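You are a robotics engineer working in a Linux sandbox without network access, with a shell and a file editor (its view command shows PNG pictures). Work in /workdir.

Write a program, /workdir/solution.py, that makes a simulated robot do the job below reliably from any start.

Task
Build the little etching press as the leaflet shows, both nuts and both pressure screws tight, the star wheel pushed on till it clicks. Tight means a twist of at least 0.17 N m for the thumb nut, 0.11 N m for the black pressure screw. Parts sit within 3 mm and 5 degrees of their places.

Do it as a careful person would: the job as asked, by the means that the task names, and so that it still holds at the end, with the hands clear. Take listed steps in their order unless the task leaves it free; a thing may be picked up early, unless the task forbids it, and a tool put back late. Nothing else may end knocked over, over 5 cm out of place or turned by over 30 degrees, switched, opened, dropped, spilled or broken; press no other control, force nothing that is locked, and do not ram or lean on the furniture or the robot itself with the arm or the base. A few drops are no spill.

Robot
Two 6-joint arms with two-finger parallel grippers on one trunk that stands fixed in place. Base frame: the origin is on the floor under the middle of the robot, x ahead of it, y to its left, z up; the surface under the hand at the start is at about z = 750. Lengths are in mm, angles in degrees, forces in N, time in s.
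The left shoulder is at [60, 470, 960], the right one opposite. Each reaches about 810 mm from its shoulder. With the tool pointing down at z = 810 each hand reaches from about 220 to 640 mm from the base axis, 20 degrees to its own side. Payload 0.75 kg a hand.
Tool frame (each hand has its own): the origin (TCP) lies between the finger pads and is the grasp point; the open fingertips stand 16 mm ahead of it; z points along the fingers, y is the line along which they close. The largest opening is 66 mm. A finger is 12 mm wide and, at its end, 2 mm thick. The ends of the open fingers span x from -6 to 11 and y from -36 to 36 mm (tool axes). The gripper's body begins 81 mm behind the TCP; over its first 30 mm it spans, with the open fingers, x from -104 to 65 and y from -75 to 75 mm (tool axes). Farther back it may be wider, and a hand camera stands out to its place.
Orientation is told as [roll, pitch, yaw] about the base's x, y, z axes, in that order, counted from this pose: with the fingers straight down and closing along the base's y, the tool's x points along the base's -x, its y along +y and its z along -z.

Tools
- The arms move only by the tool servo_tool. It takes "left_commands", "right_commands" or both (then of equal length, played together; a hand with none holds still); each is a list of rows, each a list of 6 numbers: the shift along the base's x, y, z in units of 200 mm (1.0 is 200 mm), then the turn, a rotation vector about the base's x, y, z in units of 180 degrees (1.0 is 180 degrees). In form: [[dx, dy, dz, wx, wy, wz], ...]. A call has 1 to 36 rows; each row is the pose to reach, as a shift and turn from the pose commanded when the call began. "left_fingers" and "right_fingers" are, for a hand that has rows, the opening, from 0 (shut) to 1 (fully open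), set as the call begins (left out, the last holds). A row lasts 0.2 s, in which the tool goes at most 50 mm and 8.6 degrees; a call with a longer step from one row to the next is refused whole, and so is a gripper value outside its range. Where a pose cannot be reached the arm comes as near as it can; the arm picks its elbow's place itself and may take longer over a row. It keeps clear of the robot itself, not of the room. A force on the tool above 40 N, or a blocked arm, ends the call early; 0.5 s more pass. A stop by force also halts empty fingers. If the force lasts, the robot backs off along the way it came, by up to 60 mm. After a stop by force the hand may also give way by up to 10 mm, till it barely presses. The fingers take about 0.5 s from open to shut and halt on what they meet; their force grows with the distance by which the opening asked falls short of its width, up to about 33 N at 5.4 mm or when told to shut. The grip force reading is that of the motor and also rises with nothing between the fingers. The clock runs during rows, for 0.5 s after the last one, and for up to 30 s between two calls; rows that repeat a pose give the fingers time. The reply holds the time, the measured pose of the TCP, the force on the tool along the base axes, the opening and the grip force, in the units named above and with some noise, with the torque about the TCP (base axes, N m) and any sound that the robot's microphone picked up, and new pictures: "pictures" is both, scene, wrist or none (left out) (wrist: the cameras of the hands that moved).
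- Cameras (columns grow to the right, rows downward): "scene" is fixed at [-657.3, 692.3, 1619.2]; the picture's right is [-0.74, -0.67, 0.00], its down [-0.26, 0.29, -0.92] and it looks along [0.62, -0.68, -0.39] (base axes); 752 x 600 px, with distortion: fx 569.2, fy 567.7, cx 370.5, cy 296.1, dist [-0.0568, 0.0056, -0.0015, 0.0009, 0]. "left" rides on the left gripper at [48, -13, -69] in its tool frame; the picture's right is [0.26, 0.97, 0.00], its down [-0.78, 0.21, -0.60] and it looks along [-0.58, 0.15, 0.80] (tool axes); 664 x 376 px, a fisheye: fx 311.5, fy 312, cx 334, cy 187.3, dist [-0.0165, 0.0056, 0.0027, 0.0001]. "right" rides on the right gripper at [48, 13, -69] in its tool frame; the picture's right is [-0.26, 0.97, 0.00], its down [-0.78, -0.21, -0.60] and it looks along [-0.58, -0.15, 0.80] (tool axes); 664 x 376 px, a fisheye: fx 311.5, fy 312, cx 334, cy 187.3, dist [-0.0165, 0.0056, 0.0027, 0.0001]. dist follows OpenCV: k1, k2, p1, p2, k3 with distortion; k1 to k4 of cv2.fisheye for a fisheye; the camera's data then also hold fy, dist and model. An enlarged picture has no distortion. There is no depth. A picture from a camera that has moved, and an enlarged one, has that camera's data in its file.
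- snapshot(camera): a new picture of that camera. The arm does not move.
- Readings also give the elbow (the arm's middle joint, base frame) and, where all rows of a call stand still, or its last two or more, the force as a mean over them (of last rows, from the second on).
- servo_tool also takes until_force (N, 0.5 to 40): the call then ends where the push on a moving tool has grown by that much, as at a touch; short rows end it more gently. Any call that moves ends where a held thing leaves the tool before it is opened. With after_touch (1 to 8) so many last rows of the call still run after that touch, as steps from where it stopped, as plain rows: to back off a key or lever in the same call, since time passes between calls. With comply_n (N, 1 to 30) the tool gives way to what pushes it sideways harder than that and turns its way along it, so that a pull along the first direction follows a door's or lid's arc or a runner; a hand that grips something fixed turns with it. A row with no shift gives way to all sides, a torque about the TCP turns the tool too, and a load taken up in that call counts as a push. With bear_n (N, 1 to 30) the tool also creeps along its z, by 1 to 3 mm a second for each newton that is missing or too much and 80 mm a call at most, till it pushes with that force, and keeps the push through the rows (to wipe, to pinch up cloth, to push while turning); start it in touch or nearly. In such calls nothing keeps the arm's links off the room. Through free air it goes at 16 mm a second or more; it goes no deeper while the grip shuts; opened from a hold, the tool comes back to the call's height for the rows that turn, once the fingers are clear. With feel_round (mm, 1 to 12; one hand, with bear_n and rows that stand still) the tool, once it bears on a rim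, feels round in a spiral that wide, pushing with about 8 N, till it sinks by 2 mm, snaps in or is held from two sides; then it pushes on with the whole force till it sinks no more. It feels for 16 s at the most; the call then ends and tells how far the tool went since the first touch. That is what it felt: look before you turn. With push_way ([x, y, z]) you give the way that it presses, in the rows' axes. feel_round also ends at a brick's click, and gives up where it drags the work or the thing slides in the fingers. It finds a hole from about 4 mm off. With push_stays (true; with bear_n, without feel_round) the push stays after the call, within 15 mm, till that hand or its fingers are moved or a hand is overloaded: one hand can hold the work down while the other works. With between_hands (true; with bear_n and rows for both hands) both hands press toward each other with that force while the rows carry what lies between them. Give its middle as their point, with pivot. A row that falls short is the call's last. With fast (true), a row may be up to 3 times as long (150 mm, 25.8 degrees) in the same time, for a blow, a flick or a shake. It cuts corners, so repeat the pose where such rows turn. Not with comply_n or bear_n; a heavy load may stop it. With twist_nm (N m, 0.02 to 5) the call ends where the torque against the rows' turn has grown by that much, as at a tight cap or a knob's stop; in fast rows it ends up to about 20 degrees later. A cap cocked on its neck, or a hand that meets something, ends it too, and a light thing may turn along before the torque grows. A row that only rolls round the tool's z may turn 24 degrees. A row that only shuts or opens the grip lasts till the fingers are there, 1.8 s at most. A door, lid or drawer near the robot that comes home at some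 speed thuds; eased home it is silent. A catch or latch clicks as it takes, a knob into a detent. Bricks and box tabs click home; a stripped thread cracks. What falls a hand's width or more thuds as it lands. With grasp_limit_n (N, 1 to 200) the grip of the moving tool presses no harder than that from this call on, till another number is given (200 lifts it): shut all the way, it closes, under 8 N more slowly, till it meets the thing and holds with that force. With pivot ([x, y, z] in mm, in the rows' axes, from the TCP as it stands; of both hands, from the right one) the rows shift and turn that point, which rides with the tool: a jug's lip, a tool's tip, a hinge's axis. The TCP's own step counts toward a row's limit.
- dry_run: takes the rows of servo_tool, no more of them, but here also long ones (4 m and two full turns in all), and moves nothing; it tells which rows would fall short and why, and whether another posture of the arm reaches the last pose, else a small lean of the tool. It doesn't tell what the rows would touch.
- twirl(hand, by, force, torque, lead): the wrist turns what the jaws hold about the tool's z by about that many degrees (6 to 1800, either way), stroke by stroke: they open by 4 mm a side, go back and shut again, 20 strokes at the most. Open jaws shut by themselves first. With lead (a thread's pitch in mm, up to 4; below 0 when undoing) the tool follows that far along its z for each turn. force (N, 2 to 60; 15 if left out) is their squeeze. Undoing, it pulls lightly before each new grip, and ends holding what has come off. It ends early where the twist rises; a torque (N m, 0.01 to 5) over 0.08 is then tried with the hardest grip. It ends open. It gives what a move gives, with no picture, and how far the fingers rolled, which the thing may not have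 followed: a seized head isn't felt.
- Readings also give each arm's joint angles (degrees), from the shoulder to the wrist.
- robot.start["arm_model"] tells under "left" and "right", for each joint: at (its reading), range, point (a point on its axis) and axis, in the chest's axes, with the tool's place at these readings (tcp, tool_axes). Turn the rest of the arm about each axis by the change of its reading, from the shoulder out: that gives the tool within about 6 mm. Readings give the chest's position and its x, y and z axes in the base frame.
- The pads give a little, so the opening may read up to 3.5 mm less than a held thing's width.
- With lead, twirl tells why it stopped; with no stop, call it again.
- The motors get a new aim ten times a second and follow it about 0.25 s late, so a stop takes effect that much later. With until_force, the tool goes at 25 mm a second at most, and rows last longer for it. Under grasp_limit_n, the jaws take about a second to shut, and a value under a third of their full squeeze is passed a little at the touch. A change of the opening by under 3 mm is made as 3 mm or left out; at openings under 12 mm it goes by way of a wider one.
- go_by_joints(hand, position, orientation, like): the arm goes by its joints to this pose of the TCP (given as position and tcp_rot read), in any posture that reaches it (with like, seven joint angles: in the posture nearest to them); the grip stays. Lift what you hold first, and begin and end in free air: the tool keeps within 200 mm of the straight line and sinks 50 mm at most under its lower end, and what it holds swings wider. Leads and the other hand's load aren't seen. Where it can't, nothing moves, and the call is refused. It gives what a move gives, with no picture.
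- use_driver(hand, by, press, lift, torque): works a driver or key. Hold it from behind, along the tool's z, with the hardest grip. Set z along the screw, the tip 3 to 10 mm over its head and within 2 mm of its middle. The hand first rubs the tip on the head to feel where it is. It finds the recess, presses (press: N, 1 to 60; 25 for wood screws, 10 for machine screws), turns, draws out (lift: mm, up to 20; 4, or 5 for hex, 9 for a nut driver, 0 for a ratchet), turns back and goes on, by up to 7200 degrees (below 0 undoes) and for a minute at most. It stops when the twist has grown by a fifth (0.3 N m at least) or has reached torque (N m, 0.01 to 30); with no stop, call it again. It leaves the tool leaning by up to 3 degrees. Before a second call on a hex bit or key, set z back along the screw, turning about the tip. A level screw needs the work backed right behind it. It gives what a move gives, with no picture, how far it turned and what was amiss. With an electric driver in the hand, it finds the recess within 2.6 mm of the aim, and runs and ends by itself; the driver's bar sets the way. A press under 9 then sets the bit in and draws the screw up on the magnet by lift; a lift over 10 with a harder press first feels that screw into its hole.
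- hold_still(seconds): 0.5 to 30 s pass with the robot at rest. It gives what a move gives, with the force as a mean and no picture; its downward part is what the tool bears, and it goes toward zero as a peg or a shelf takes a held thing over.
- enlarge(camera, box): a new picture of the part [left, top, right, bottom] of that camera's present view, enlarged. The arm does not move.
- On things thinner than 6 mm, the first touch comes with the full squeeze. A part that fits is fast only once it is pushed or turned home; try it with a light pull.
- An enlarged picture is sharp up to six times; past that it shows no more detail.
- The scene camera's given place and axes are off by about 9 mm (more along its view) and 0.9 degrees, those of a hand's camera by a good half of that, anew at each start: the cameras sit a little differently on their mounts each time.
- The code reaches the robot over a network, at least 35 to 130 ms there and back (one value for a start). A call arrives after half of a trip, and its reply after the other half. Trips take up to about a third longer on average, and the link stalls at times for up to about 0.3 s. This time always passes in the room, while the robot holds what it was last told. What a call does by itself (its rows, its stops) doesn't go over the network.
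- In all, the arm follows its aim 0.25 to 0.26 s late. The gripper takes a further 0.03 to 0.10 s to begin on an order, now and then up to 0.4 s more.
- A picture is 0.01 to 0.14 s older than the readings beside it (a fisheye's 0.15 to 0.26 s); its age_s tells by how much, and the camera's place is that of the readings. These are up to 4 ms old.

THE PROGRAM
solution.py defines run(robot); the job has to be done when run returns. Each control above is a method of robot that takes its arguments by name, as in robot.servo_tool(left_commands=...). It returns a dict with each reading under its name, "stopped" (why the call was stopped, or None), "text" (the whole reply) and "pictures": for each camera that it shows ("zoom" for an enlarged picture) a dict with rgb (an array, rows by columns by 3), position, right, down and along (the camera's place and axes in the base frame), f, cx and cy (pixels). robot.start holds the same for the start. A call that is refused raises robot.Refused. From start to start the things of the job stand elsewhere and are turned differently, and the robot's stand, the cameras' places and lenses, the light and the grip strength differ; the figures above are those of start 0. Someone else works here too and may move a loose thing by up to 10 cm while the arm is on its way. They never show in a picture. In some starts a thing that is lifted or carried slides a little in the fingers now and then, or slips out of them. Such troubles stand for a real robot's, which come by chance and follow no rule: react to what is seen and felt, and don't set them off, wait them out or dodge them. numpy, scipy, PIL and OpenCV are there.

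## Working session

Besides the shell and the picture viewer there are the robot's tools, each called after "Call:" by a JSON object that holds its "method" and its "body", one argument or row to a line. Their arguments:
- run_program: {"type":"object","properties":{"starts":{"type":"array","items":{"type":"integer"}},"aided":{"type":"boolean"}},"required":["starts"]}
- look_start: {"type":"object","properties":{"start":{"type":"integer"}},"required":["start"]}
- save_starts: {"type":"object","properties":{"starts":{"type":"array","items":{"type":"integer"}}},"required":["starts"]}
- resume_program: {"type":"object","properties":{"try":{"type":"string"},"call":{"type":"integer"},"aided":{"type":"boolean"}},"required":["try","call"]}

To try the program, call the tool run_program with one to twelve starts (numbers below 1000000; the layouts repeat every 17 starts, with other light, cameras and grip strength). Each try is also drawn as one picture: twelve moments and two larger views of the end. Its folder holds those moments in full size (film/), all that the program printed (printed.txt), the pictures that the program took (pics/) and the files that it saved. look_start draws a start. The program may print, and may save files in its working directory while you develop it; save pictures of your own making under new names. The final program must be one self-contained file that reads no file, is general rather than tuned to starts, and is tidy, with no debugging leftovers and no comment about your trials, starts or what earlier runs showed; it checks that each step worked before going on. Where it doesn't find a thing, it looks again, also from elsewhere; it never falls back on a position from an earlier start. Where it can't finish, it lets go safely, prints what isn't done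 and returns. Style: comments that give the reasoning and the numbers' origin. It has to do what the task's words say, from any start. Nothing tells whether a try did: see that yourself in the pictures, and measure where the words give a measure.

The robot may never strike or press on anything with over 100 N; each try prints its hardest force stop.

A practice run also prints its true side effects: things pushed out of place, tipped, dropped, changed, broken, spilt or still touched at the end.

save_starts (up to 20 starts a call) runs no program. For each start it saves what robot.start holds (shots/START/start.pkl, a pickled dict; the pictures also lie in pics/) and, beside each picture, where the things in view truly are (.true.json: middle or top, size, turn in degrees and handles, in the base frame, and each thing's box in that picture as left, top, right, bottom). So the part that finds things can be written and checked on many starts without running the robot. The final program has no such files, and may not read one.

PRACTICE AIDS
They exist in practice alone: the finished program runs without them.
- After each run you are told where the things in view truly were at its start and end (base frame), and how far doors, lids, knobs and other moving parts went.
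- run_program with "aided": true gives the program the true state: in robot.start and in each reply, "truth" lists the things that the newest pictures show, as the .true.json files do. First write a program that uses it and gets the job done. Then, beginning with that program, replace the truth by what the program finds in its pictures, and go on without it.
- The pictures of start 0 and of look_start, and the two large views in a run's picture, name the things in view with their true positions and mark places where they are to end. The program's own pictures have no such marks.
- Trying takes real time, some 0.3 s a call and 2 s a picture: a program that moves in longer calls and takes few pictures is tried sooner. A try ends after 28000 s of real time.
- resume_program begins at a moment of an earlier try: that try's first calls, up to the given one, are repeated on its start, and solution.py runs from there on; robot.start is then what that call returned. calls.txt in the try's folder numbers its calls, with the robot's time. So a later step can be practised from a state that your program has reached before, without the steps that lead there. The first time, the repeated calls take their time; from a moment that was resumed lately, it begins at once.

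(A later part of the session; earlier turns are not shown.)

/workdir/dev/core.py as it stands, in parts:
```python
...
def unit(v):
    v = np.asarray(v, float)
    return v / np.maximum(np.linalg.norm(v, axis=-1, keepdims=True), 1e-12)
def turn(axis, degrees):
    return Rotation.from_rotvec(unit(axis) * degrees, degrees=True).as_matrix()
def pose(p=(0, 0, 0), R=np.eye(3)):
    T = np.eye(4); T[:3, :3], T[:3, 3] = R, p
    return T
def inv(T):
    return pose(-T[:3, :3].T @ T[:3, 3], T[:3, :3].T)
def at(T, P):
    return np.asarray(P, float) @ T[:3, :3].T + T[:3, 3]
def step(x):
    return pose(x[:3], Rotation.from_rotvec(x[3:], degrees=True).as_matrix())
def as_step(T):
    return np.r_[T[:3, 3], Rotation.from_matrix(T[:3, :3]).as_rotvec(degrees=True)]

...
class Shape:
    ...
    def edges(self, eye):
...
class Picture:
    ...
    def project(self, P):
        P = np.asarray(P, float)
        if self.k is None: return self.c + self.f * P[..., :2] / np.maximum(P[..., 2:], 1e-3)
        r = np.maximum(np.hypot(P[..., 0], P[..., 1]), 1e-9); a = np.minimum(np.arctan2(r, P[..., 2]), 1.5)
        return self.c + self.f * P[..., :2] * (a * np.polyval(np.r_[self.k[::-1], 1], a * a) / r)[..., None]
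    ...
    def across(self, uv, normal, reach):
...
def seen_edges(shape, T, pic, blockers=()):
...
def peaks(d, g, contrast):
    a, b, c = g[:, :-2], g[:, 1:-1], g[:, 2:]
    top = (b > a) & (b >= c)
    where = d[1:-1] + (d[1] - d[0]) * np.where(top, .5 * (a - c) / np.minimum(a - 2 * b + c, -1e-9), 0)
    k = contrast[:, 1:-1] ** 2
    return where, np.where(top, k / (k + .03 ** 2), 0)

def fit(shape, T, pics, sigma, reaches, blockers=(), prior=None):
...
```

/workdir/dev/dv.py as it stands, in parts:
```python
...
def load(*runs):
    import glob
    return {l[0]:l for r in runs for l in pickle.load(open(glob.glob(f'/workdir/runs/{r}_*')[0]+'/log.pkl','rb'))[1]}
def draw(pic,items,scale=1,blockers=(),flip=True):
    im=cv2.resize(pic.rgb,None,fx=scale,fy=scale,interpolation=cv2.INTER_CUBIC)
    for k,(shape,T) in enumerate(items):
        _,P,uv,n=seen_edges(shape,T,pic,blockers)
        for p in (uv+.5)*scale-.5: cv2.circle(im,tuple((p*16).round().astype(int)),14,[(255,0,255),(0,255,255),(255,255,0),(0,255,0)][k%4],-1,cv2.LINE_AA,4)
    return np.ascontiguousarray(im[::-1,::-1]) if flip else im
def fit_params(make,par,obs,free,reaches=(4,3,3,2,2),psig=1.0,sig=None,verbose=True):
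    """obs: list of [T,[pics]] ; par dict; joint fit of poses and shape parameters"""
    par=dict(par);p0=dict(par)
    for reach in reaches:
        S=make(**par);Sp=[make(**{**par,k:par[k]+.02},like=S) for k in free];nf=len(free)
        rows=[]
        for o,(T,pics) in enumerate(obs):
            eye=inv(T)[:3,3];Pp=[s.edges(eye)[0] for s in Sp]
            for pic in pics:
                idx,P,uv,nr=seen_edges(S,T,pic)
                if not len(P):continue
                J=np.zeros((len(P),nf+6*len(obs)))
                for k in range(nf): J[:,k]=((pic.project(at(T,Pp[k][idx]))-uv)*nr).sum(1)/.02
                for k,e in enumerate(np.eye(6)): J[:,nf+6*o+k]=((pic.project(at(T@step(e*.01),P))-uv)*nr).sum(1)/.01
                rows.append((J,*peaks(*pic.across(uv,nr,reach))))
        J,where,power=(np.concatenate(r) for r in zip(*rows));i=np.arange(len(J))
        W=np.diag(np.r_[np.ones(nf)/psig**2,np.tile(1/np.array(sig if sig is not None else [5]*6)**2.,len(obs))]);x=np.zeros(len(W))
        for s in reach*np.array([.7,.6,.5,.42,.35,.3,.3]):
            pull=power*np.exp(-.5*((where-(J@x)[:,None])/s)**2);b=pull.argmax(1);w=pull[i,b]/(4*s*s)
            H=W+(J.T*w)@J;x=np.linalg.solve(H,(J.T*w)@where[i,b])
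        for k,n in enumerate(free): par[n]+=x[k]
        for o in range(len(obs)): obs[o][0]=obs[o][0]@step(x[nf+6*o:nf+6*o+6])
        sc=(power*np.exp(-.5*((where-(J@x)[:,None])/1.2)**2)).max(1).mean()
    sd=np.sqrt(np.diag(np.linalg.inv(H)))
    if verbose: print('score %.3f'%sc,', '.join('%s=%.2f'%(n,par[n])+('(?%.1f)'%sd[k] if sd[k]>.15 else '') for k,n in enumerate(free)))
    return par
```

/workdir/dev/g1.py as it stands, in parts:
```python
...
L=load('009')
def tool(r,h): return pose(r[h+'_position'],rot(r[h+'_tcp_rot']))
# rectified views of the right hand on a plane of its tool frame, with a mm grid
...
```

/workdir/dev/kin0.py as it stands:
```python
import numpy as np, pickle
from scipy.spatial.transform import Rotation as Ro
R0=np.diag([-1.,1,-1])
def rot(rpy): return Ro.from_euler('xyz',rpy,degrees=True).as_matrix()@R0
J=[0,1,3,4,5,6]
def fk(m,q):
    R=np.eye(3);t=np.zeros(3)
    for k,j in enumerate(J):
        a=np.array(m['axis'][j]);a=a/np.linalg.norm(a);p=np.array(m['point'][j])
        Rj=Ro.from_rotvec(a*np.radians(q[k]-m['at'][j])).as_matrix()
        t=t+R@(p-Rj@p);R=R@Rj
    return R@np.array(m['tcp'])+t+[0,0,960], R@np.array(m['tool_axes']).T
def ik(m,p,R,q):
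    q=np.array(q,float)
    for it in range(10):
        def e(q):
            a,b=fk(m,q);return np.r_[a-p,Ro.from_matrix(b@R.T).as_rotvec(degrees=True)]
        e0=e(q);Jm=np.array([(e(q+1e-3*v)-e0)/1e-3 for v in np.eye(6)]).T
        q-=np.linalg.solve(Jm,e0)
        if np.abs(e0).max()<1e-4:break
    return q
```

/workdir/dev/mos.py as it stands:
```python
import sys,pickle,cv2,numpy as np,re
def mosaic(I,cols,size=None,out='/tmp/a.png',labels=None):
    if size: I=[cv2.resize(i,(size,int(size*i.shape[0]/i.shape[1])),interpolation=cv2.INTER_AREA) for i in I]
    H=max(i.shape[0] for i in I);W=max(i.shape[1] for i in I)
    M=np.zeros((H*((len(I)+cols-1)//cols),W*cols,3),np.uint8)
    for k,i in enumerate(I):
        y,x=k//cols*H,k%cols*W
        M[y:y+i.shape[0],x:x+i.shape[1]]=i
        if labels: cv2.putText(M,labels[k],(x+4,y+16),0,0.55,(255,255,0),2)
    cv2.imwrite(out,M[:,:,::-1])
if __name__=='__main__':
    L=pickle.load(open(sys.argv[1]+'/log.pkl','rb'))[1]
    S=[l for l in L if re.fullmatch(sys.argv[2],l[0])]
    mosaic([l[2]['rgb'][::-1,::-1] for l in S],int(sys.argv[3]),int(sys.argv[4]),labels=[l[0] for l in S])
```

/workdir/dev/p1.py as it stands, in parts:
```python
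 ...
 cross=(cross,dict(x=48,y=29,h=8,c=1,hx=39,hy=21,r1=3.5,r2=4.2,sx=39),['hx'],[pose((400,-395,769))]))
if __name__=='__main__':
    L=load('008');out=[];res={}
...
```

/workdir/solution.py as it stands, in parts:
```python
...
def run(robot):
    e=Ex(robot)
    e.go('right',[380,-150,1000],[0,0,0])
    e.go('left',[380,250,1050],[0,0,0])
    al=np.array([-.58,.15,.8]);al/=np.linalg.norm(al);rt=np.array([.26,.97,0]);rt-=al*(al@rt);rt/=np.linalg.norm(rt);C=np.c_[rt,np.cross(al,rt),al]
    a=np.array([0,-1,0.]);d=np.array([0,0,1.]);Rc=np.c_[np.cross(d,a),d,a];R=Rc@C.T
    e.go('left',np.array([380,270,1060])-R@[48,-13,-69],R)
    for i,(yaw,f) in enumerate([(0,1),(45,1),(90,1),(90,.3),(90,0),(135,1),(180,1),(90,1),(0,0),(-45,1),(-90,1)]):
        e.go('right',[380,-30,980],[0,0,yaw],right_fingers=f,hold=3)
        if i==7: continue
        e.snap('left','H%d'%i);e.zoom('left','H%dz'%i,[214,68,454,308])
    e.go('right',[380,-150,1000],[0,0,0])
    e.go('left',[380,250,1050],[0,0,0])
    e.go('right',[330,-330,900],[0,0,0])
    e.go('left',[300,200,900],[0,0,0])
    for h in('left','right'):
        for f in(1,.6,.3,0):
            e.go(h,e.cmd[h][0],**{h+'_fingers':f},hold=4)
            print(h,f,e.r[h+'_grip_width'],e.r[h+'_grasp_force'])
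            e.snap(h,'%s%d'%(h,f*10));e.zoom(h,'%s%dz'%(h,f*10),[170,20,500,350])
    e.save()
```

View /tmp/b.png

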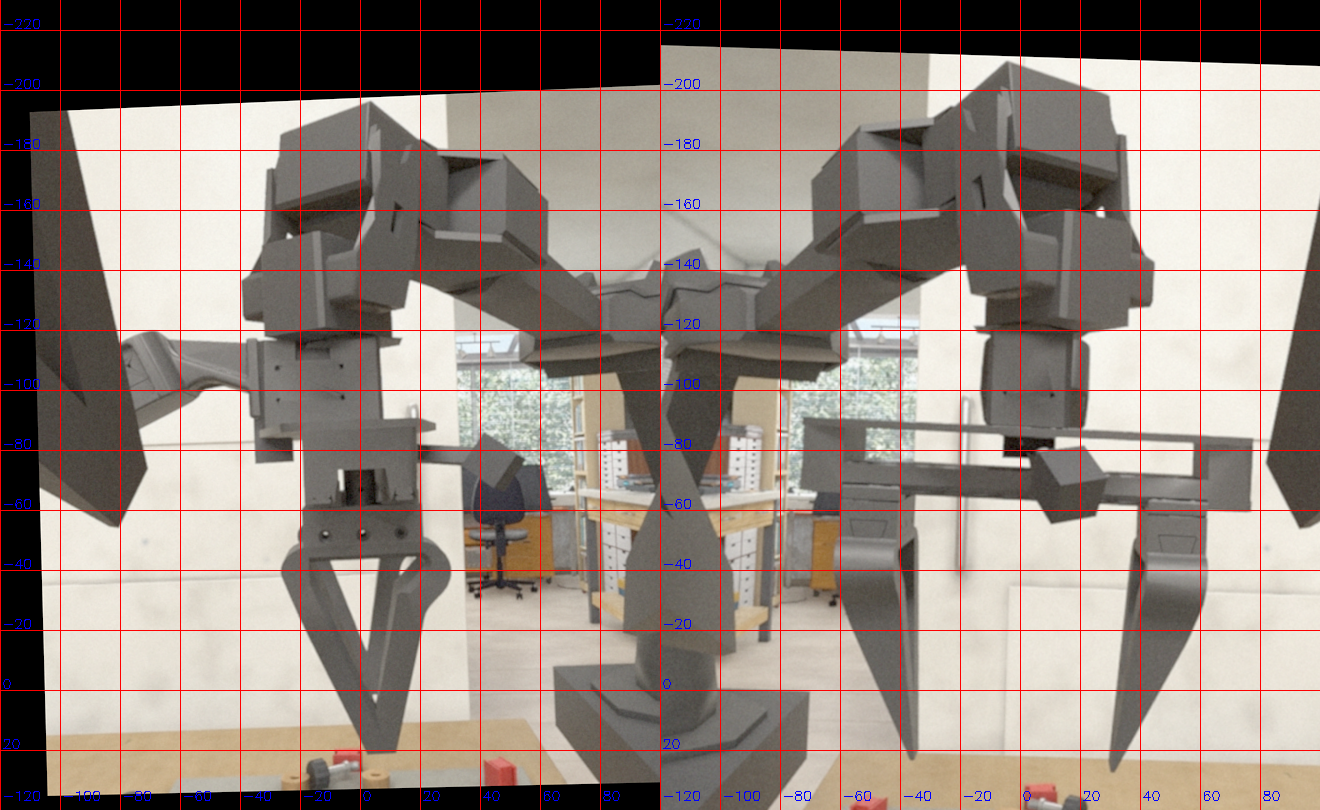

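View /tmp/a.png

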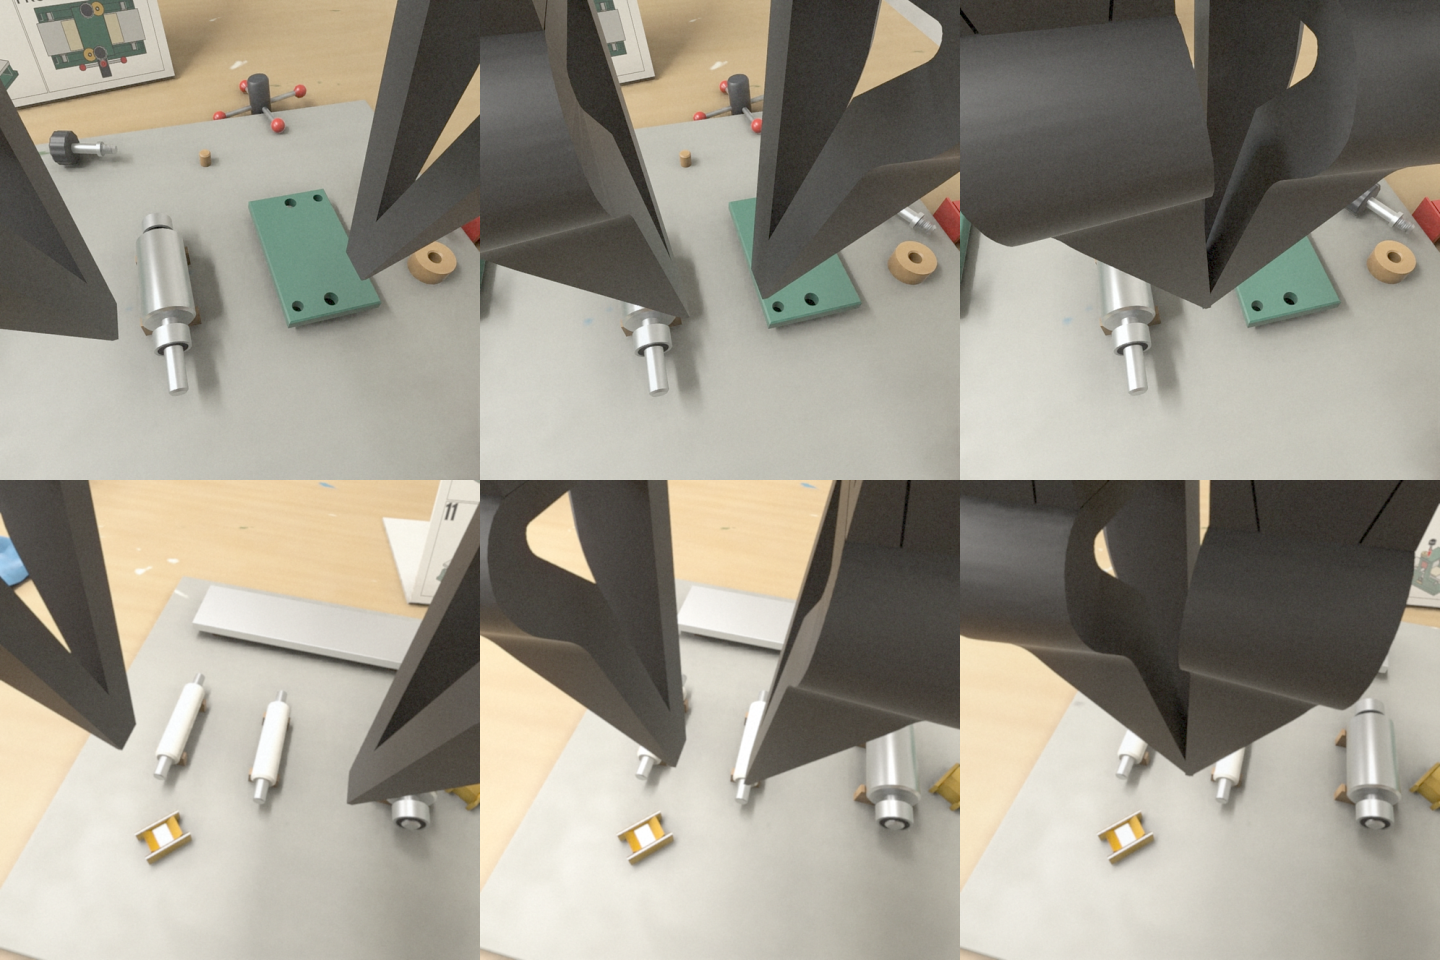

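```bash
cd /workdir/dev; cat > g2.py <<'E'
from dv import *
from kin0 import rot
L=load('009')
def tool(r,h): return pose(r[h+'_position'],rot(r[h+'_tcp_rot']))
GP=dict(xa=-2,xb=7,yi=0,yo=2,xa1=-16,xb1=19,yi1=1,yo1=15,xa2=-16,xb2=19,hx=2,hz=-2,ha=-7,hb=10)
def fingers(w,xa,xb,yi,yo,xa1,xb1,yi1,yo1,xa2,xb2,hx,hz,ha,hb,like=None):
    pr=[];ln=[];z1=-20
    for s in(-1,1):
        V=np.array([(xa,yi,16),(xb,yi,16),(xb,yo,16),(xa,yo,16),(xa1,yi1,z1),(xb1,yi1,z1),(xb2,yo1,z1),(xa2,yo1,z1)],float)
        V[:,1]=s*(V[:,1]+w/2)
        pr.append((V,[(0,1),(1,2),(2,3),(3,0),(0,4),(1,5),(2,6),(3,7)]))
        yh=yi+(yi1-yi)*(16-hz)/36
        for x in(ha,hb): ln.append(((hx,s*(w/2+yh-.05),hz),(x,s*(w/2+yi1-.05),z1)))
    return Shape(pr,lines=ln,pitch=.7,like=like)
def fit_multi(par,Ts,obs,free,reaches,psig,sig):
    par=dict(par);T0=list(Ts)
    for reach in reaches:
        nf=len(free);rows=[]
        for o,pic,w in obs:
            S=fingers(w,**par);T=Ts[o];eye=inv(T)[:3,3]
            idx,P,uv,nr=seen_edges(S,T,pic)
            J=np.zeros((len(P),nf+6*len(Ts)))
            for k,n in enumerate(free): J[:,k]=((pic.project(at(T,fingers(w,**{**par,n:par[n]+.02},like=S).edges(eye)[0][idx]))-uv)*nr).sum(1)/.02
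            for k,e in enumerate(np.eye(6)): J[:,nf+6*o+k]=((pic.project(at(T@step(e*.01),P))-uv)*nr).sum(1)/.01
            rows.append((J,*peaks(*pic.across(uv,nr,reach))))
        J,where,power=(np.concatenate(r) for r in zip(*rows));i=np.arange(len(J))
        W=np.diag(np.r_[np.ones(nf)/psig**2,1/np.ravel(sig)**2.]);x=np.zeros(len(W));off=np.r_[np.zeros(nf),np.ravel([as_step(inv(a)@b) for a,b in zip(T0,Ts)])]
        for s in reach*np.array([.7,.6,.5,.42,.35,.3,.3]):
            pull=power*np.exp(-.5*((where-(J@x)[:,None])/s)**2);b=pull.argmax(1);w=pull[i,b]/(4*s*s)
            H=W+(J.T*w)@J;x=np.linalg.solve(H,(J.T*w)@where[i,b]-W@off)
        for k,n in enumerate(free): par[n]+=x[k]
        for o in range(len(Ts)): Ts[o]=Ts[o]@step(x[nf+6*o:nf+6*o+6])
        sc=(power*np.exp(-.5*((where-(J@x)[:,None])/1.2)**2)).max(1).mean()
    print('score %.3f'%sc,{k:round(float(v),2) for k,v in par.items()})
    for a,b in zip(T0,Ts): print(as_step(inv(a)@b))
    return par
if __name__=='__main__':
  Ts=[];obs=[];sig=[]
  for h in('left','right'):
    for f in(10,6,3):
        l=L['%s%dz'%(h,f)];pic=Picture(l[2]);obs.append((len(Ts),pic,l[3][h+'_grip_width']))
    Ts.append(inv(pic.read)@tool(l[3],h));sig.append([4,4,4,.1,.1,.1]);print(inv(Ts[-1]).round(3))
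  for k in(0,1,2,5,6,9,10):
    l=L['H%dz'%k];pic=Picture(l[2]);T=inv(pic.read)@tool(l[3],'right');w=l[3]['right_grip_width'];S=fingers(w,**GP)
    T=max([fit(S,T@pose(o),[pic],[6,6,6,2,2,2],[16,12,8,6,4]) for o in[(0,0,8),(5,0,8),(-5,0,8),(0,5,8),(0,-5,8)]],key=lambda r:r[1])[0]
    obs.append((len(Ts),pic,w));Ts.append(T);sig.append([8,8,8,3,3,3])
  par=fit_multi(GP,Ts,obs,[k for k in GP if k not in('xa',)],(32,24,20,16,12,10,8,6,4,3,3,2),1,sig)
  out=[]
  for k in(0,2,3,5,6,8):
    o,pic,w=obs[k];pic.rgb=(255*(pic.rgb/255.)**.6).astype(np.uint8);im=draw(pic,[(fingers(w,**par),Ts[o])])
    out.append(im[30:530,50:550] if k<6 else cv2.resize(im[414:664,170:420],(500,500)))
  mosaic(out,3)
E
python3 g2.py
```

```text
[[  0.26  -0.78  -0.58  47.22]
 [  0.97   0.2    0.15 -13.19]
 [ -0.    -0.6    0.8  -69.64]
 [  0.     0.     0.     1.  ]]
[[ -0.26  -0.78  -0.58  47.24]
 [  0.97  -0.21  -0.15  11.88]
 [ -0.    -0.6    0.8  -68.96]
 [  0.     0.     0.     1.  ]]
score 0.760 {'xa': -2.0, 'xb': 8.0, 'yi': -0.14, 'yo': 1.29, 'xa1': -15.35, 'xb1': 20.04, 'yi1': 3.57, 'yo1': 17.26, 'xa2': -15.77, 'xb2': 14.86, 'hx': 1.63, 'hz': -1.55, 'ha': -5.17, 'hb': 4.99}
[-5.25  2.49  6.05 -0.26 -0.08 -0.21]
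[-0.07  0.01  2.36 -0.43  0.    0.08]
[ 2.9  -4.53 -0.42  3.99 -2.99  3.94]
[ 2.91 -1.62  2.69 -2.37 -1.63  2.22]
[ 5.23  0.33  3.54 -0.89 -7.35 -2.68]
[ 1.81  1.03  2.41  2.56 -2.8  -2.11]
[ 0.6  11.37  7.2  -0.2  -1.04  0.25]
[-7.68 -6.27  5.84 -2.1  -2.7  -0.06]
[-4.18 -0.18  3.   -0.94  4.02  5.02]
```

View /tmp/a.png

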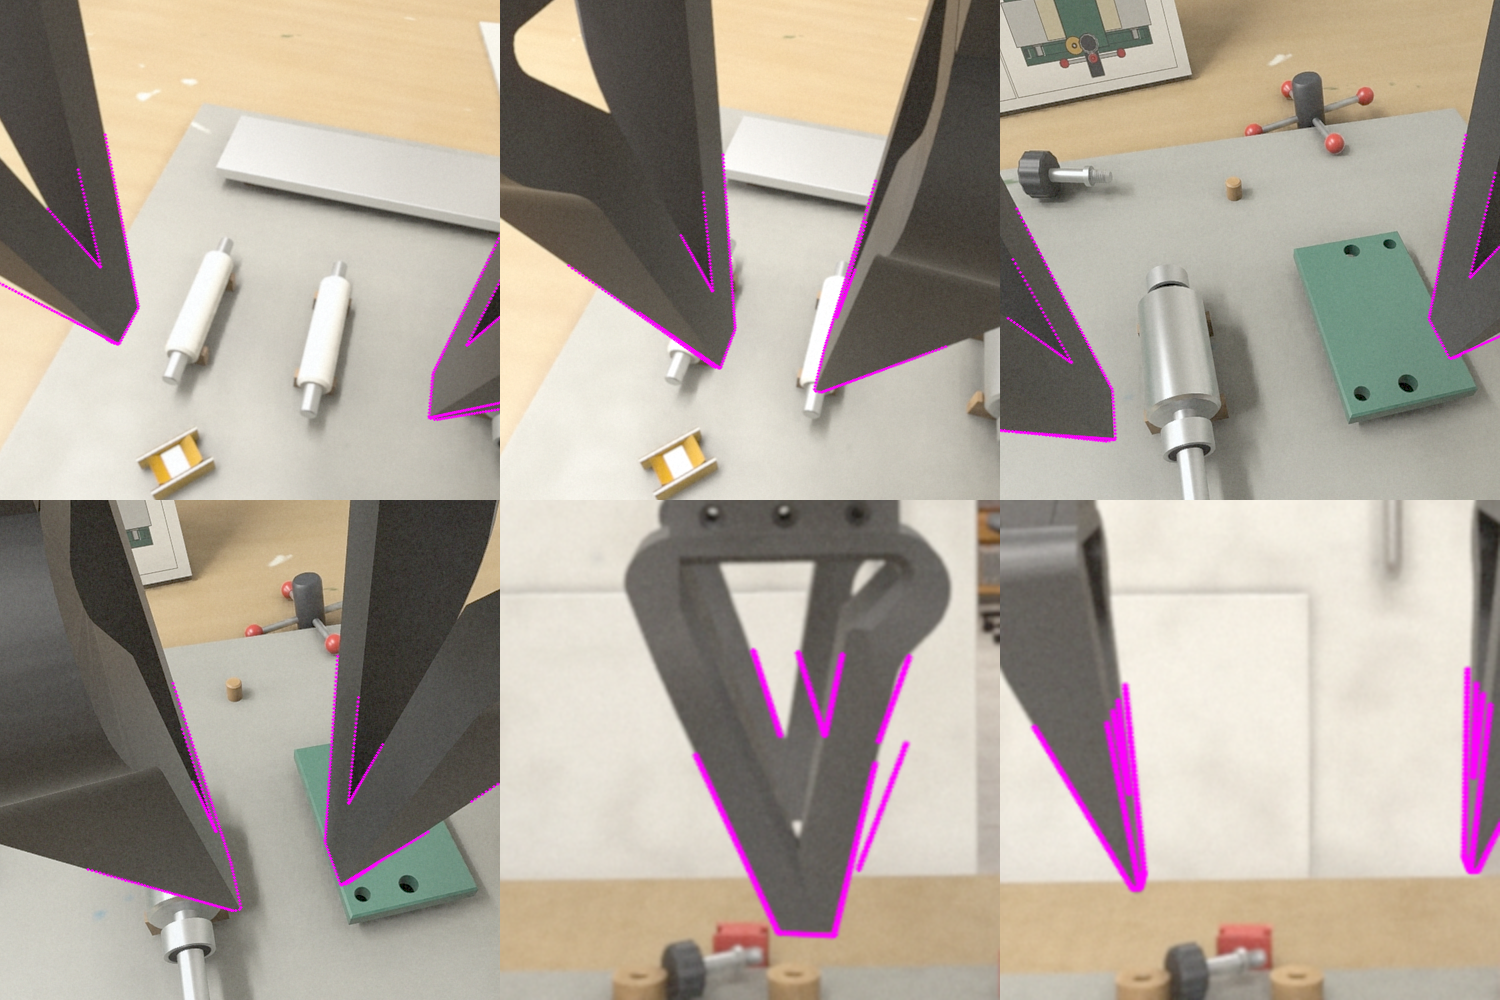

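```bash
cd /workdir/dev; cat > g3.py <<'E'
import g2
from g2 import *
f0=g2.fingers
def fingers(w,xa,xb,yi,yo,xa1,xb1,yi1,yo1,hx,hz,ha,hb,like=None): return f0(w,xa,xb,yi,yo,xa1,xb1,yi1,yo1,xa1,xb1,hx,hz,ha,hb,like)
g2.fingers=fingers
GP={'xa': -2.0, 'xb': 8.0, 'yi': -0.14, 'yo': 1.29, 'xa1': -15.35, 'xb1': 16, 'yi1': 3.57, 'yo1': 17.26, 'hx': 1.63, 'hz': -1.55, 'ha': -5.17, 'hb': 5.5}
Ts=[];obs=[];sig=[]
for h,o in(('left',(-5.25,2.49,6.05)),('right',(0,0,2.36))):
    for f in(10,6,3):
        l=L['%s%dz'%(h,f)];pic=Picture(l[2]);obs.append((len(Ts),pic,l[3][h+'_grip_width']))
    Ts.append(inv(pic.read)@tool(l[3],h)@pose(o));sig.append([4,4,4,.3,.3,.3])
for k in(0,1,2,5,6,9,10):
    l=L['H%dz'%k];pic=Picture(l[2]);T=inv(pic.read)@tool(l[3],'right');w=l[3]['right_grip_width'];S=fingers(w,**GP)
    r=max([fit(S,T@pose((a,b,5)),[pic],[6,6,6,1,1,1],[12,8,6,4,3]) for a in(-8,-4,0,4,8) for b in(-8,-4,0,4,8)],key=lambda r:r[1])
    obs.append((len(Ts),pic,w));Ts.append(r[0]);sig.append([8,8,8,1,1,1]);print(k,r[1],as_step(inv(T)@r[0]))
par=fit_multi(GP,Ts,obs,[k for k in GP if k not in('xa',)],(8,8,6,6,4,4,3,3,2),1,sig)
S=fingers(65.9,**par);R=[]
for s in range(17):
    st=pickle.load(open(f'../shots/{s}/start.pkl','rb'))
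    for h in('left','right'):
        pic=Picture(st['pictures'][h]);T=inv(pic.read)@tool(st,h)
        r=max([fit(S,T@pose((a,b,c)),[pic],[6,6,6,.3,.3,.3],[12,8,6,4,3,2],prior=T) for a in(-4,4) for b in(-4,4) for c in(-2,6)],key=lambda r:r[1])
        R.append(np.r_[r[1],as_step(inv(T)@r[0])[:3],inv(T)[:3,3]])
R=np.array(R);print(R[:8]);print(R[0::2].mean(0),R[0::2].std(0));print(R[1::2].mean(0),R[1::2].std(0))
E
python3 g3.py
```

```text
0 0.7546891394461561 [ 2.19 -7.28  8.17 -1.97  3.23 -1.7 ]
1 0.7988997210395579 [ 7.98 -5.18  8.83 -2.91  0.92 -2.11]
2 0.7433432578456097 [ 7.84  1.55  7.86 -2.58 -0.97 -1.18]
5 0.8574674850103233 [ 8.82 10.57 10.6  -1.09 -2.13 -1.32]
6 0.800714312885043 [-1.31 11.38  9.81  1.34 -1.94 -2.4 ]
9 0.8288855945025879 [-10.88 -14.19  13.     1.72   2.8   -0.34]
10 0.7512594190006103 [-8.54 -1.83  9.17  2.61  1.29 -1.54]
score 0.839 {'xa': -2.0, 'xb': 7.95, 'yi': -0.12, 'yo': 1.4, 'xa1': -15.52, 'xb1': 14.6, 'yi1': 3.61, 'yo1': 17.57, 'hx': 1.58, 'hz': -1.5, 'ha': -5.32, 'hb': 4.86}
[-0.   -0.02  0.02 -0.35 -0.31 -0.3 ]
[-0.05  0.02 -0.02 -0.54 -0.24  0.05]
[ 0.4  -4.78  1.98  0.81 -0.61 -0.25]
[-0.78  0.88 -0.4  -0.25 -0.64  0.39]
[ 1.01  0.09  0.37 -0.15 -1.03 -0.31]
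[-0.74 -0.87 -0.38  0.2  -0.92 -0.35]
[ 0.15  2.71  1.46 -0.61 -1.12  0.28]
[ 3.66  3.23 -1.77 -0.59 -0.4  -0.92]
[ 0.14 -0.03  0.01  0.03  0.09 -0.24]
[[  0.85  -5.92  -3.93   3.72  48.16 -12.43 -69.73]
 [  0.46   5.07  -4.08  12.94  48.42  13.32 -69.1 ]
 [  0.57   2.17  -3.69  12.7   47.55 -12.25 -69.47]
 [  0.47  -4.88  -5.31  -2.57  41.76  12.02 -60.96]
 [  0.89   6.75  -3.43  -1.57  48.25 -12.56 -69.26]
 [  0.57   4.57  -2.73   4.62  48.55  13.02 -69.45]
 [  0.88  -5.12   2.34   5.75  47.2  -13.22 -69.8 ]
 [  0.58   2.69   3.09  -3.6   47.27  12.32 -69.14]]
[  0.77  -0.91  -1.43   1.52  47.71 -12.7  -69.57] [0.16 3.5  3.69 6.03 0.45 0.36 0.15]
[  0.69   0.95  -1.05   1.48  47.34  12.58 -68.67] [0.15 4.04 3.58 5.28 1.5  0.42 1.93]
```

```bash
cd /workdir
cd dev; python3 - <<'E'
from dv import *
from kin0 import *
L=load('006','008')
def tool(r,h): return pose(r[h+'_position'],rot(r[h+'_tcp_rot']))
A=[as_step(inv(tool(l[3],'right'))@Picture(l[2]).read) for k,l in L.items() if l[1]=='right' and not k[-1]=='z' and 'z' not in k]
print(np.mean(A,0),np.std(A,0))
am,ch,Lg=pickle.load(open('../runs/005_start0/log.pkl','rb'));m=am['right']
D=[];E=[]
for tag,p,R,r in Lg:
    q=np.array(r['right_joint angles'])[J];qm=ik(m,np.array(r['right_position']),rot(r['right_tcp_rot']),q)
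    pf,Rf=fk(m,q);D.append(np.r_[pf-r['right_position'],qm-q])
    if tag=='rand': E.append(np.r_[q,qm-ik(m,p,R,q)])
D=np.array(D);print(D.mean(0),D.std(0),D[-40:].mean(0),D[-40:].std(0),sep='\n')
E=np.array(E);sg=np.sign(np.diff(E[:,:6],axis=0))
for j in range(6): print(j,'up',E[1:,6+j][sg[:,j]>0].mean().round(2),E[1:,6+j][sg[:,j]>0].std().round(2),'down',E[1:,6+j][sg[:,j]<0].mean().round(2),E[1:,6+j][sg[:,j]<0].std().round(2))
print([r['right_position'] for tag,p,R,r in Lg[1:4]])
for h in am: print(h,{k:am[h][k] for k in('at',)})
E
```

```text
[ 47.72  12.1  -69.18 -25.7  -33.33 100.85] [0.53 0.25 0.17 0.07 0.05 0.04]
[-0.01 -0.03 -0.05 -0.   -0.   -0.01  0.01  0.   -0.  ]
[0.22 0.26 0.29 0.04 0.04 0.05 0.04 0.05 0.05]
[-0.    0.11  0.   -0.01 -0.   -0.   -0.01  0.   -0.01]
[0.2  0.24 0.25 0.04 0.04 0.04 0.05 0.04 0.06]
0 up -0.38 0.47 down -0.06 0.38
1 up -0.32 0.46 down 0.06 0.52
2 up -0.0 0.52 down 0.61 0.48
3 up 0.53 0.76 down 0.35 0.8
4 up 0.24 0.6 down 0.52 0.59
5 up -0.53 0.76 down -0.21 0.7
[[446.0, -199.6, 918.4], [446.3, -199.6, 918.3], [446.5, -199.5, 918.4]]
left {'at': [61.01, 20.48, 0.0, 63.21, 0.05, 97.53, 60.73]}
right {'at': [39.06, 1.15, 0.0, 86.14, 0.01, 93.79, 38.82]}
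```

```bash
cd /workdir/dev; python3 - <<'E'
from dv import *
from kin0 import *
am,ch,Lg=pickle.load(open('../runs/005_start0/log.pkl','rb'));m=am['right']
qp=None;n=0
for i,(tag,p,R,r) in enumerate(Lg):
    q=np.array(r['right_joint angles'])[J];qc=ik(m,p,R,q);qm=ik(m,np.array(r['right_position']),rot(r['right_tcp_rot']),q)
    if tag=='rand' and n<22: n+=1;print(q.round(),np.sign(qc-qp).astype(int),qm-qc,np.array(r['right_position'])-p)
    if tag=='rot2' and i%3==0: print(tag,qc.round(1),qm-qc)
    qp=qc
E
```

```text
rot2 [34.7 26.3 79.8  0.  74.  33.6] [ 0.3  -0.48  1.01 -0.03 -0.39  0.61]
rot2 [34.7 26.3 79.8  0.  74.  32.1] [ 0.14 -0.56  1.18  0.2  -0.51  0.19]
rot2 [34.7 26.3 79.8  0.  74.  30.6] [ 0.13 -0.53  0.99  0.   -0.46  0.63]
rot2 [34.7 26.3 79.8  0.  74.  32.1] [ 0.1  -0.51  0.97  0.12 -0.65 -0.43]
rot2 [34.7 26.3 79.8  0.  74.  33.6] [ 0.07 -0.47  0.98  0.17 -0.61 -0.48]
rot2 [34.7 26.3 79.8  0.  74.  35.1] [ 0.07 -0.45  0.96  0.26 -0.68 -0.51]
rot2 [34.7 26.3 79.8  0.  74.  36.6] [ 0.08 -0.4   0.91 -0.08 -0.46 -0.1 ]
rot2 [34.7 26.3 79.8  0.  74.  38.1] [ 0.06 -0.39  0.99  0.02 -0.75 -0.45]
rot2 [34.7 26.3 79.8  0.  74.  37.6] [ 0.07 -0.37  0.95  0.13 -0.42  0.23]
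rot2 [34.7 26.3 79.8  0.  74.  36.1] [ 0.03 -0.36  1.    0.02 -0.77  0.42]
rot2 [34.7 26.3 79.8  0.  74.  34.6] [ 0.04 -0.34  0.95  0.21 -0.51  0.28]
[ 18.   5. 122. -18.  48. -48.] [-1 -1  1 -1 -1 -1] [-0.3   0.51 -0.72  2.22  1.31 -2.14] [-2.59  1.87 -1.62]
[ 29.   6. 107.   9.  55.  85.] [ 1  1 -1  1  1  1] [ 0.19  0.59 -0.08 -1.28  0.4   0.85] [-0.23 -2.52 -4.63]
[  3.  12.  93. -11.  82. -16.] [-1  1 -1 -1  1 -1] [-0.33 -0.28  0.32  1.24  0.51 -0.21] [-3.88  1.65 -0.16]
[ 29.   2. 125. -13.  57.  -1.] [ 1 -1  1 -1 -1  1] [-0.98 -0.07 -0.26  1.36  0.61 -2.09] [-0.54 -2.14  0.8 ]
[ 11.   7.  95.  12.  89. -28.] [-1  1 -1  1  1 -1] [-0.24 -0.36  1.13  0.67 -0.17 -0.18] [-4.48  0.01 -2.57]
[ 13.   7. 114.   7.  55.  23.] [ 1  1  1 -1 -1  1] [-0.44 -1.03  0.67  0.44 -0.18 -0.57] [-1.69 -2.12  3.69]
[43. 15. 83. -3. 85. 55.] [ 1  1 -1 -1  1  1] [ 0.07 -0.64  1.18 -0.23 -0.41 -0.1 ] [-2.67 -2.82 -1.19]
[  5.   0. 117.  20.  59. -39.] [-1 -1  1  1 -1 -1] [-0.31 -0.52  0.13  0.84  0.76 -0.19] [-2.46  0.73  3.11]
[ 42.   5. 102.  10.  81.  90.] [ 1  1 -1 -1  1  1] [ 0.27 -0.63  0.82 -1.08  0.    0.23] [-2.   -4.53 -0.55]
[  9. -17. 134.  -8.  50.  66.] [-1 -1  1 -1 -1 -1] [ 0.79 -0.61  0.2  -0.75  0.69  1.46] [-3.02  1.3   1.66]
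[  2.  -5. 130.  12.  50. -46.] [-1  1 -1  1 -1 -1] [-0.56 -0.66  0.42  1.32  1.39 -1.18] [-6.11  0.92  1.71]
[ 54.   9. 106. -12.  63. -20.] [ 1  1 -1 -1  1  1] [-0.59 -0.99  1.28  1.27  0.06 -1.24] [-4.2  -6.24 -0.31]
[ 46.  17.  91.  -2.  73. -43.] [-1  1 -1  1  1 -1] [-0.46 -0.14  0.43  1.26  0.68 -0.66] [-3.68 -2.81 -1.19]
[ 17.  15.  88.   2.  77. -42.] [-1 -1 -1  1  1  1] [-0.55  0.2   0.09  0.89  0.84 -0.99] [-2.79 -2.02 -1.93]
[ 27.   1. 110.  21.  62. -34.] [ 1 -1  1  1 -1  1] [-0.99  0.91 -0.75  0.69  1.47 -1.36] [ 1.87 -3.07 -1.64]
[ 38.  52.  44.  -2. 103. -44.] [ 1  1 -1 -1  1 -1] [-0.67  0.68 -0.3   0.97  0.84 -0.01] [-0.48 -3.67 -3.96]
[ 52.   3. 102.  -2.  66.  77.] [ 1 -1  1  1 -1  1] [ 0.07  0.81 -0.19 -0.66  0.23  0.15] [ 1.55 -0.62 -4.69]
[ 36.  26.  82.   5.  71. -45.] [-1  1 -1  1  1 -1] [-0.15  0.06  0.37  1.08  0.87 -0.29] [-5.28 -0.94 -2.14]
[ 41.   6. 105.   6.  83.  96.] [ 1 -1  1  1  1  1] [ 0.62  0.75 -0.64 -1.16  0.67  0.46] [ 0.8  -0.   -1.42]
[20. 19. 79.  4. 98. 70.] [-1  1 -1 -1  1 -1] [ 0.55 -0.55  0.92 -0.38 -0.35  0.87] [-3.69  1.33 -0.49]
[ 27. -12. 117.  -8.  68.  54.] [ 1 -1  1 -1 -1 -1] [ 0.07  0.09 -0.03 -0.18  0.2   0.79] [-0.26 -0.4  -0.33]
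[ 10.  14. 104.  -6.  62. -10.] [-1  1 -1  1 -1 -1] [-0.24 -0.58  0.61  1.24  0.42 -0.85] [-5.02  1.15  0.75]
```

```bash
cd /workdir; cat > dev/kin.py <<'E'
from core import *
DOWN=np.diag([-1.,1,-1])
def tool(r,h): return pose(r[h+'_position'],Rotation.from_euler('xyz',r[h+'_tcp_rot'],degrees=True).as_matrix()@DOWN)
L1,L2,L3=305.94,300.,199.7
def ry(a): c,s=np.cos(np.radians(a)),np.sin(np.radians(a));return np.array([[c,0,s],[0,1,0],[-s,0,c]])
def rz(a): c,s=np.cos(np.radians(a)),np.sin(np.radians(a));return np.array([[c,-s,0],[s,c,0],[0,0,1]])
def chain(S,q):
    R0=rz(q[0]);R1=R0@ry(q[1]);E=S+R1[:,2]*L1;R2=R1@ry(q[2]);W=E+R2[:,2]*L2;R3=R2@rz(q[3]);R4=R3@ry(q[4]);R=R4@rz(q[5])
    return pose(W+R[:,2]*L3,R),np.array([S,S,E,W,W,W]),np.array([Z,R0[:,1],R0[:,1],R2[:,2],R3[:,1],R[:,2]])
def fk(S,q): return chain(S,q)[0]
def ik(S,T):
    d=T[:3,3]-T[:3,2]*L3-S;r=np.linalg.norm(d);c=(r*r-L1*L1-L2*L2)/(2*L1*L2)
    if c>1: return None
    e=np.arccos(c);a=np.degrees(np.arctan2(d[1],d[0]));b=np.degrees(np.arccos(d[2]/r)-np.arctan2(L2*np.sin(e),L1+L2*c));e=np.degrees(e)
    M=(rz(a)@ry(b+e)).T@T[:3,:3]
    return np.r_[a,b,e,np.degrees([np.arctan2(M[1,2],M[0,2]),np.arccos(M[2,2]),np.arctan2(M[2,1],-M[2,0])])]
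SH={'left':np.array([60,470,960.]),'right':np.array([60,-470,960.])}
def okq(q): return q is not None and q[1]<78 and 15<q[2]<140 and abs(q[3])<150 and 15<q[4]<120 and abs(q[5])<165
def rows_of(T0,Ts): return [list((T[:3,3]-T0[:3,3])/200)+list(Rotation.from_matrix(T[:3,:3]@T0[:3,:3].T).as_rotvec()/np.pi) for T in Ts]
E
cat > solution.py <<'E'
import sys,pickle;sys.path.insert(0,'/workdir/dev')
from kin import *
from ex import fishproj
def run(robot):
    rng=np.random.default_rng(1);LOG=[];J=[];st={'r':robot.start}
    q={h:ik(SH[h],tool(robot.start,h)) for h in SH};print(q)
    slim=lambda r:{k:v for k,v in r.items() if k not in('pictures','text')}
    def path(h,q1):
        n=1
        while True:
            t=np.linspace(0,1,n+1);t=t*t*(3-2*t) if n>2 else t
            Ts=[fk(SH[h],q[h]+(q1-q[h])*s) for s in t]
            d=np.array([as_step(inv(a)@b) for a,b in zip(Ts,Ts[1:])])
            if np.linalg.norm(d[:,:3],axis=1).max()<45 and np.linalg.norm(d[:,3:],axis=1).max()<8.3: return Ts
            n+=1
    def go(h,q1,hold=1,check=True,**k):
        Ts=path(h,q1)
        if len(Ts)>34: return False
        rows=rows_of(Ts[0],Ts[1:]+[Ts[-1]]*hold)
        if check:
            if min(T[2,3] for T in Ts)<925: return False
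            t=robot.dry_run(**{h+'_commands':rows})['text']
            if 'every row' not in t: print(t[:150]);return False
        st['r']=robot.servo_tool(**{h+'_commands':rows},**k);q[h]=q1.copy()
        if st['r']['stopped']: print(st['r']['stopped'])
        return True
    F=np.array([455,0,815.])
    for h,sg in(('left',1),('right',-1)): go(h,ik(SH[h],pose((330,sg*420,1020),DOWN)))
    for h,sg in(('left',1),('right',-1)):
        n=0
        while n<32:
            far=n%4==3
            p=np.array([rng.uniform(230,560),sg*rng.uniform(150,520),rng.uniform(930,980)]) if far else np.array([rng.uniform(330,540),sg*rng.uniform(-60,160),rng.uniform(935,1000)])
            a=rng.uniform(0,2*np.pi);R=turn([np.cos(a),np.sin(a),0],rng.uniform(0,55))@rz(rng.uniform(-180,180))@DOWN
            T=pose(p,R);q1=ik(SH[h],T)
            if not okq(q1): continue
            c=at(T,[48,-13*sg,-69]);d=R.T@unit(F-c)
            if d@[-.58,.15*sg,.8]<.88 or d@[-.78,.21*sg,-.6]>.08 or at(T,[-104,0,-81])[2]<915 or c[2]<940 or at(T,[0,75,-68])[2]<915 or at(T,[0,-75,-68])[2]<915 or at(T,[-104,0,-100])[0]>620: continue
            q0=q[h].copy()
            if not go(h,q1): continue
            n+=1
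            C=tool(st['r'],h)@inv(tool(robot.start,h))@Picture(robot.start['pictures'][h]).read
            u,v=Picture(robot.start['pictures'][h]).project(at(inv(C),F));half=min(187,311*115/np.linalg.norm(F-c)+10);u=np.clip(u,half,664-half);v=np.clip(v,half,376-half)
            z=robot.enlarge(camera=h,box=[u-half,v-half,u+half,v+half])['pictures']['zoom']
            LOG.append(('%s%d'%(h,n),h,z,{**slim(st['r']),'cmd':q1,'from':q0}))
        if h=='right':
            q1=ik(SH[h],pose((430,-60,950),turn(X,20)@DOWN));go(h,ik(SH[h],pose((400,-100,980),DOWN)));go(h,q1);print(q1)
            for j,d in((0,.07),(1,.1),(2,.12),(4,.15)):
                for k in [10]+list(range(11,19))+[12]+list(range(11,-3,-1))+[0]:
                    q2=q1.copy();q2[j]+=d*k;go(h,q2,hold=0,check=False);J.append((j,q2,slim(st['r'])))
        go(h,ik(SH[h],pose((330,sg*420,1020),DOWN)))
    pickle.dump((J,LOG),open('log.pkl','wb'))
E
```

```text
(no output)
```

Call:
{"method": "run_program", "body": {
  "starts": [7]
}}

```text
start 7: the program ran to its end; ended at 282 s after 198 calls; force stops 0; side effects: none; picture: runs/010_start7/film.png
truly, at the start (base frame, mm): short bearing block middle [351.0, 79.0, 766.0], turned 121.0 degrees; tall bearing block middle [328.0, -115.0, 773.0], turned 153.0 degrees; guide roller middle [380.0, 290.0, 775.0], turned -90.0 degrees; short bearing block middle [452.0, 241.0, 766.0], turned -20.0 degrees; tall bearing block middle [413.0, -409.0, 773.0], turned -33.0 degrees; guide roller middle [380.0, 355.0, 775.0], turned -90.0 degrees; lower roller middle [385.0, 200.0, 782.0], turned -90.0 degrees; long-shafted roller middle [384.0, -200.0, 782.0], turned -90.0 degrees; little press bed middle [510.0, 280.0, 773.0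], turned -90.0 degrees; felt pad middle [285.0, 0.0, 772.0], turned -90.0 degrees; crosshead middle [400.0, -295.0, 773.0], turned -90.0 degrees; thumb nut middle [522.0, -430.0, 759.0], turned 13.0 degrees; thumb nut middle [326.0, -365.0, 767.0], turned 139.0 degrees; black pressure screw middle [229.0, -479.0, 764.0], turned 84.0 degrees; black pressure screw middle [486.0, -349.0, 774.0], turned -50.0 degrees; little star wheel middle [512.0, -245.0, 778.0], turned -90.0 degrees
truly, at the end (base frame, mm): short bearing block middle [351.0, 79.0, 766.0], turned 121.0 degrees; tall bearing block middle [328.0, -115.0, 773.0], turned 153.0 degrees; guide roller middle [380.0, 290.0, 775.0], turned -90.0 degrees; short bearing block middle [452.0, 241.0, 766.0], turned -20.0 degrees; tall bearing block middle [413.0, -409.0, 773.0], turned -33.0 degrees; guide roller middle [380.0, 355.0, 775.0], turned -90.0 degrees; lower roller middle [385.0, 200.0, 782.0], turned -90.0 degrees; long-shafted roller middle [384.0, -200.0, 782.0], turned -90.0 degrees; little press bed middle [510.0, 280.0, 773.0], turned -90.0 degrees; felt pad middle [285.0, 0.0, 772.0], turned -90.0 degrees; crosshead middle [400.0, -295.0, 773.0], turned -90.0 degrees; thumb nut middle [522.0, -430.0, 759.0], turned 13.0 degrees; thumb nut middle [326.0, -365.0, 767.0], turned 139.0 degrees; black pressure screw middle [486.0, -349.0, 774.0], turned -50.0 degrees; little star wheel middle [512.0, -245.0, 778.0], turned -90.0 degrees; little press frame middle [455.0, 0.0, 825.0], turned -90.0 degrees
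{'left': array([-4.20724484e+01,  2.44831365e+01,  6.94697324e+01, -7.17670745e-02,
        8.73257248e+01, -4.18613184e+01]), 'right': array([5.04606304e+01, 1.96429496e+01, 6.75810177e+01, 2.68462359e-02,
       9.38386944e+01, 5.02572922e+01])}
[42.72277451 42.67825733 56.38585567 15.74178007 67.84055623 38.43354356]
```

```bash
cd /workdir; cat runs/010_start7/printed.txt | cut -c1-250; cd dev; python3 - <<'E'
from dv import *
from kin import *
J,_=pickle.load(open('../runs/010_start7/log.pkl','rb'))
for j in(0,1,2,4):
    A=np.array([np.r_[q,ik(SH['right'],tool(r,'right'))] for jj,q,r in J if jj==j])
    print(j,'cmd ',A[:,j]-A[0,j]);print('  meas',A[:,6+j]-A[0,j]);print('  others',(A[:,6:]-A[:,:6]).mean(0),(A[:,6:]-A[:,:6]).std(0))
E
```

```text
{'left': array([-4.20724484e+01,  2.44831365e+01,  6.94697324e+01, -7.17670745e-02,
        8.73257248e+01, -4.18613184e+01]), 'right': array([5.04606304e+01, 1.96429496e+01, 6.75810177e+01, 2.68462359e-02,
       9.38386944e+01, 5.02572922e+01])}
[42.72277451 42.67825733 56.38585567 15.74178007 67.84055623 38.43354356]
0 cmd  [ 0.    0.07  0.14  0.21  0.28  0.35  0.42  0.49  0.56  0.14  0.07  0.   -0.07 -0.14 -0.21 -0.28 -0.35 -0.42 -0.49 -0.56 -0.63 -0.7  -0.77 -0.84 -0.7 ]
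  meas [1.36 1.36 1.36 1.36 1.36 1.36 1.36 1.36 1.36 1.36 1.36 1.36 1.36 1.36 1.36 1.36 1.36 1.36 1.36 1.36 1.36 1.36 1.36 1.36 1.36]
  others [   1.5   -19.73   30.42  -33.37  -20.77 -173.59] [0.41 0.   0.   0.   0.   0.  ]
1 cmd  [ 0.   0.1  0.2  0.3  0.4  0.5  0.6  0.7  0.8  0.2  0.1  0.  -0.1 -0.2 -0.3 -0.4 -0.5 -0.6 -0.7 -0.8 -0.9 -1.  -1.1 -1.2 -1. ]
  meas [-20.73 -20.73 -20.73 -20.73 -20.73 -20.73 -20.73 -20.73 -20.73 -20.73 -20.73 -20.73 -20.73 -20.73 -20.73 -20.73 -20.73 -20.73 -20.73 -20.73 -20.73 -20.73 -20.73 -20.73 -20.73]
  others [   2.06  -20.53   30.42  -33.37  -20.77 -173.59] [0.   0.59 0.   0.   0.   0.  ]
2 cmd  [ 0.    0.12  0.24  0.36  0.48  0.6   0.72  0.84  0.96  0.24  0.12  0.   -0.12 -0.24 -0.36 -0.48 -0.6  -0.72 -0.84 -0.96 -1.08 -1.2  -1.32 -1.44 -1.2 ]
  meas [29.22 29.22 29.22 29.22 29.22 29.22 29.22 29.22 29.22 29.22 29.22 29.22 29.22 29.22 29.22 29.22 29.22 29.22 29.22 29.22 29.22 29.22 29.22 29.22 29.22]
  others [   2.06  -19.73   29.45  -33.37  -20.77 -173.59] [0.   0.   0.71 0.   0.   0.  ]
4 cmd  [ 0.    0.15  0.3   0.45  0.6   0.75  0.9   1.05  1.2   0.3   0.15  0.   -0.15 -0.3  -0.45 -0.6  -0.75 -0.9  -1.05 -1.2  -1.35 -1.5  -1.65 -1.8  -1.5 ]
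  meas [-22.27 -22.27 -22.27 -22.27 -22.27 -22.27 -22.27 -22.27 -22.27 -22.27 -22.27 -22.27 -22.27 -22.27 -22.27 -22.27 -22.27 -22.27 -22.27 -22.27 -22.27 -22.27 -22.27 -22.27 -22.27]
  others [   2.06  -19.73   30.42  -33.37  -21.98 -173.59] [0.   0.   0.   0.   0.88 0.  ]
```

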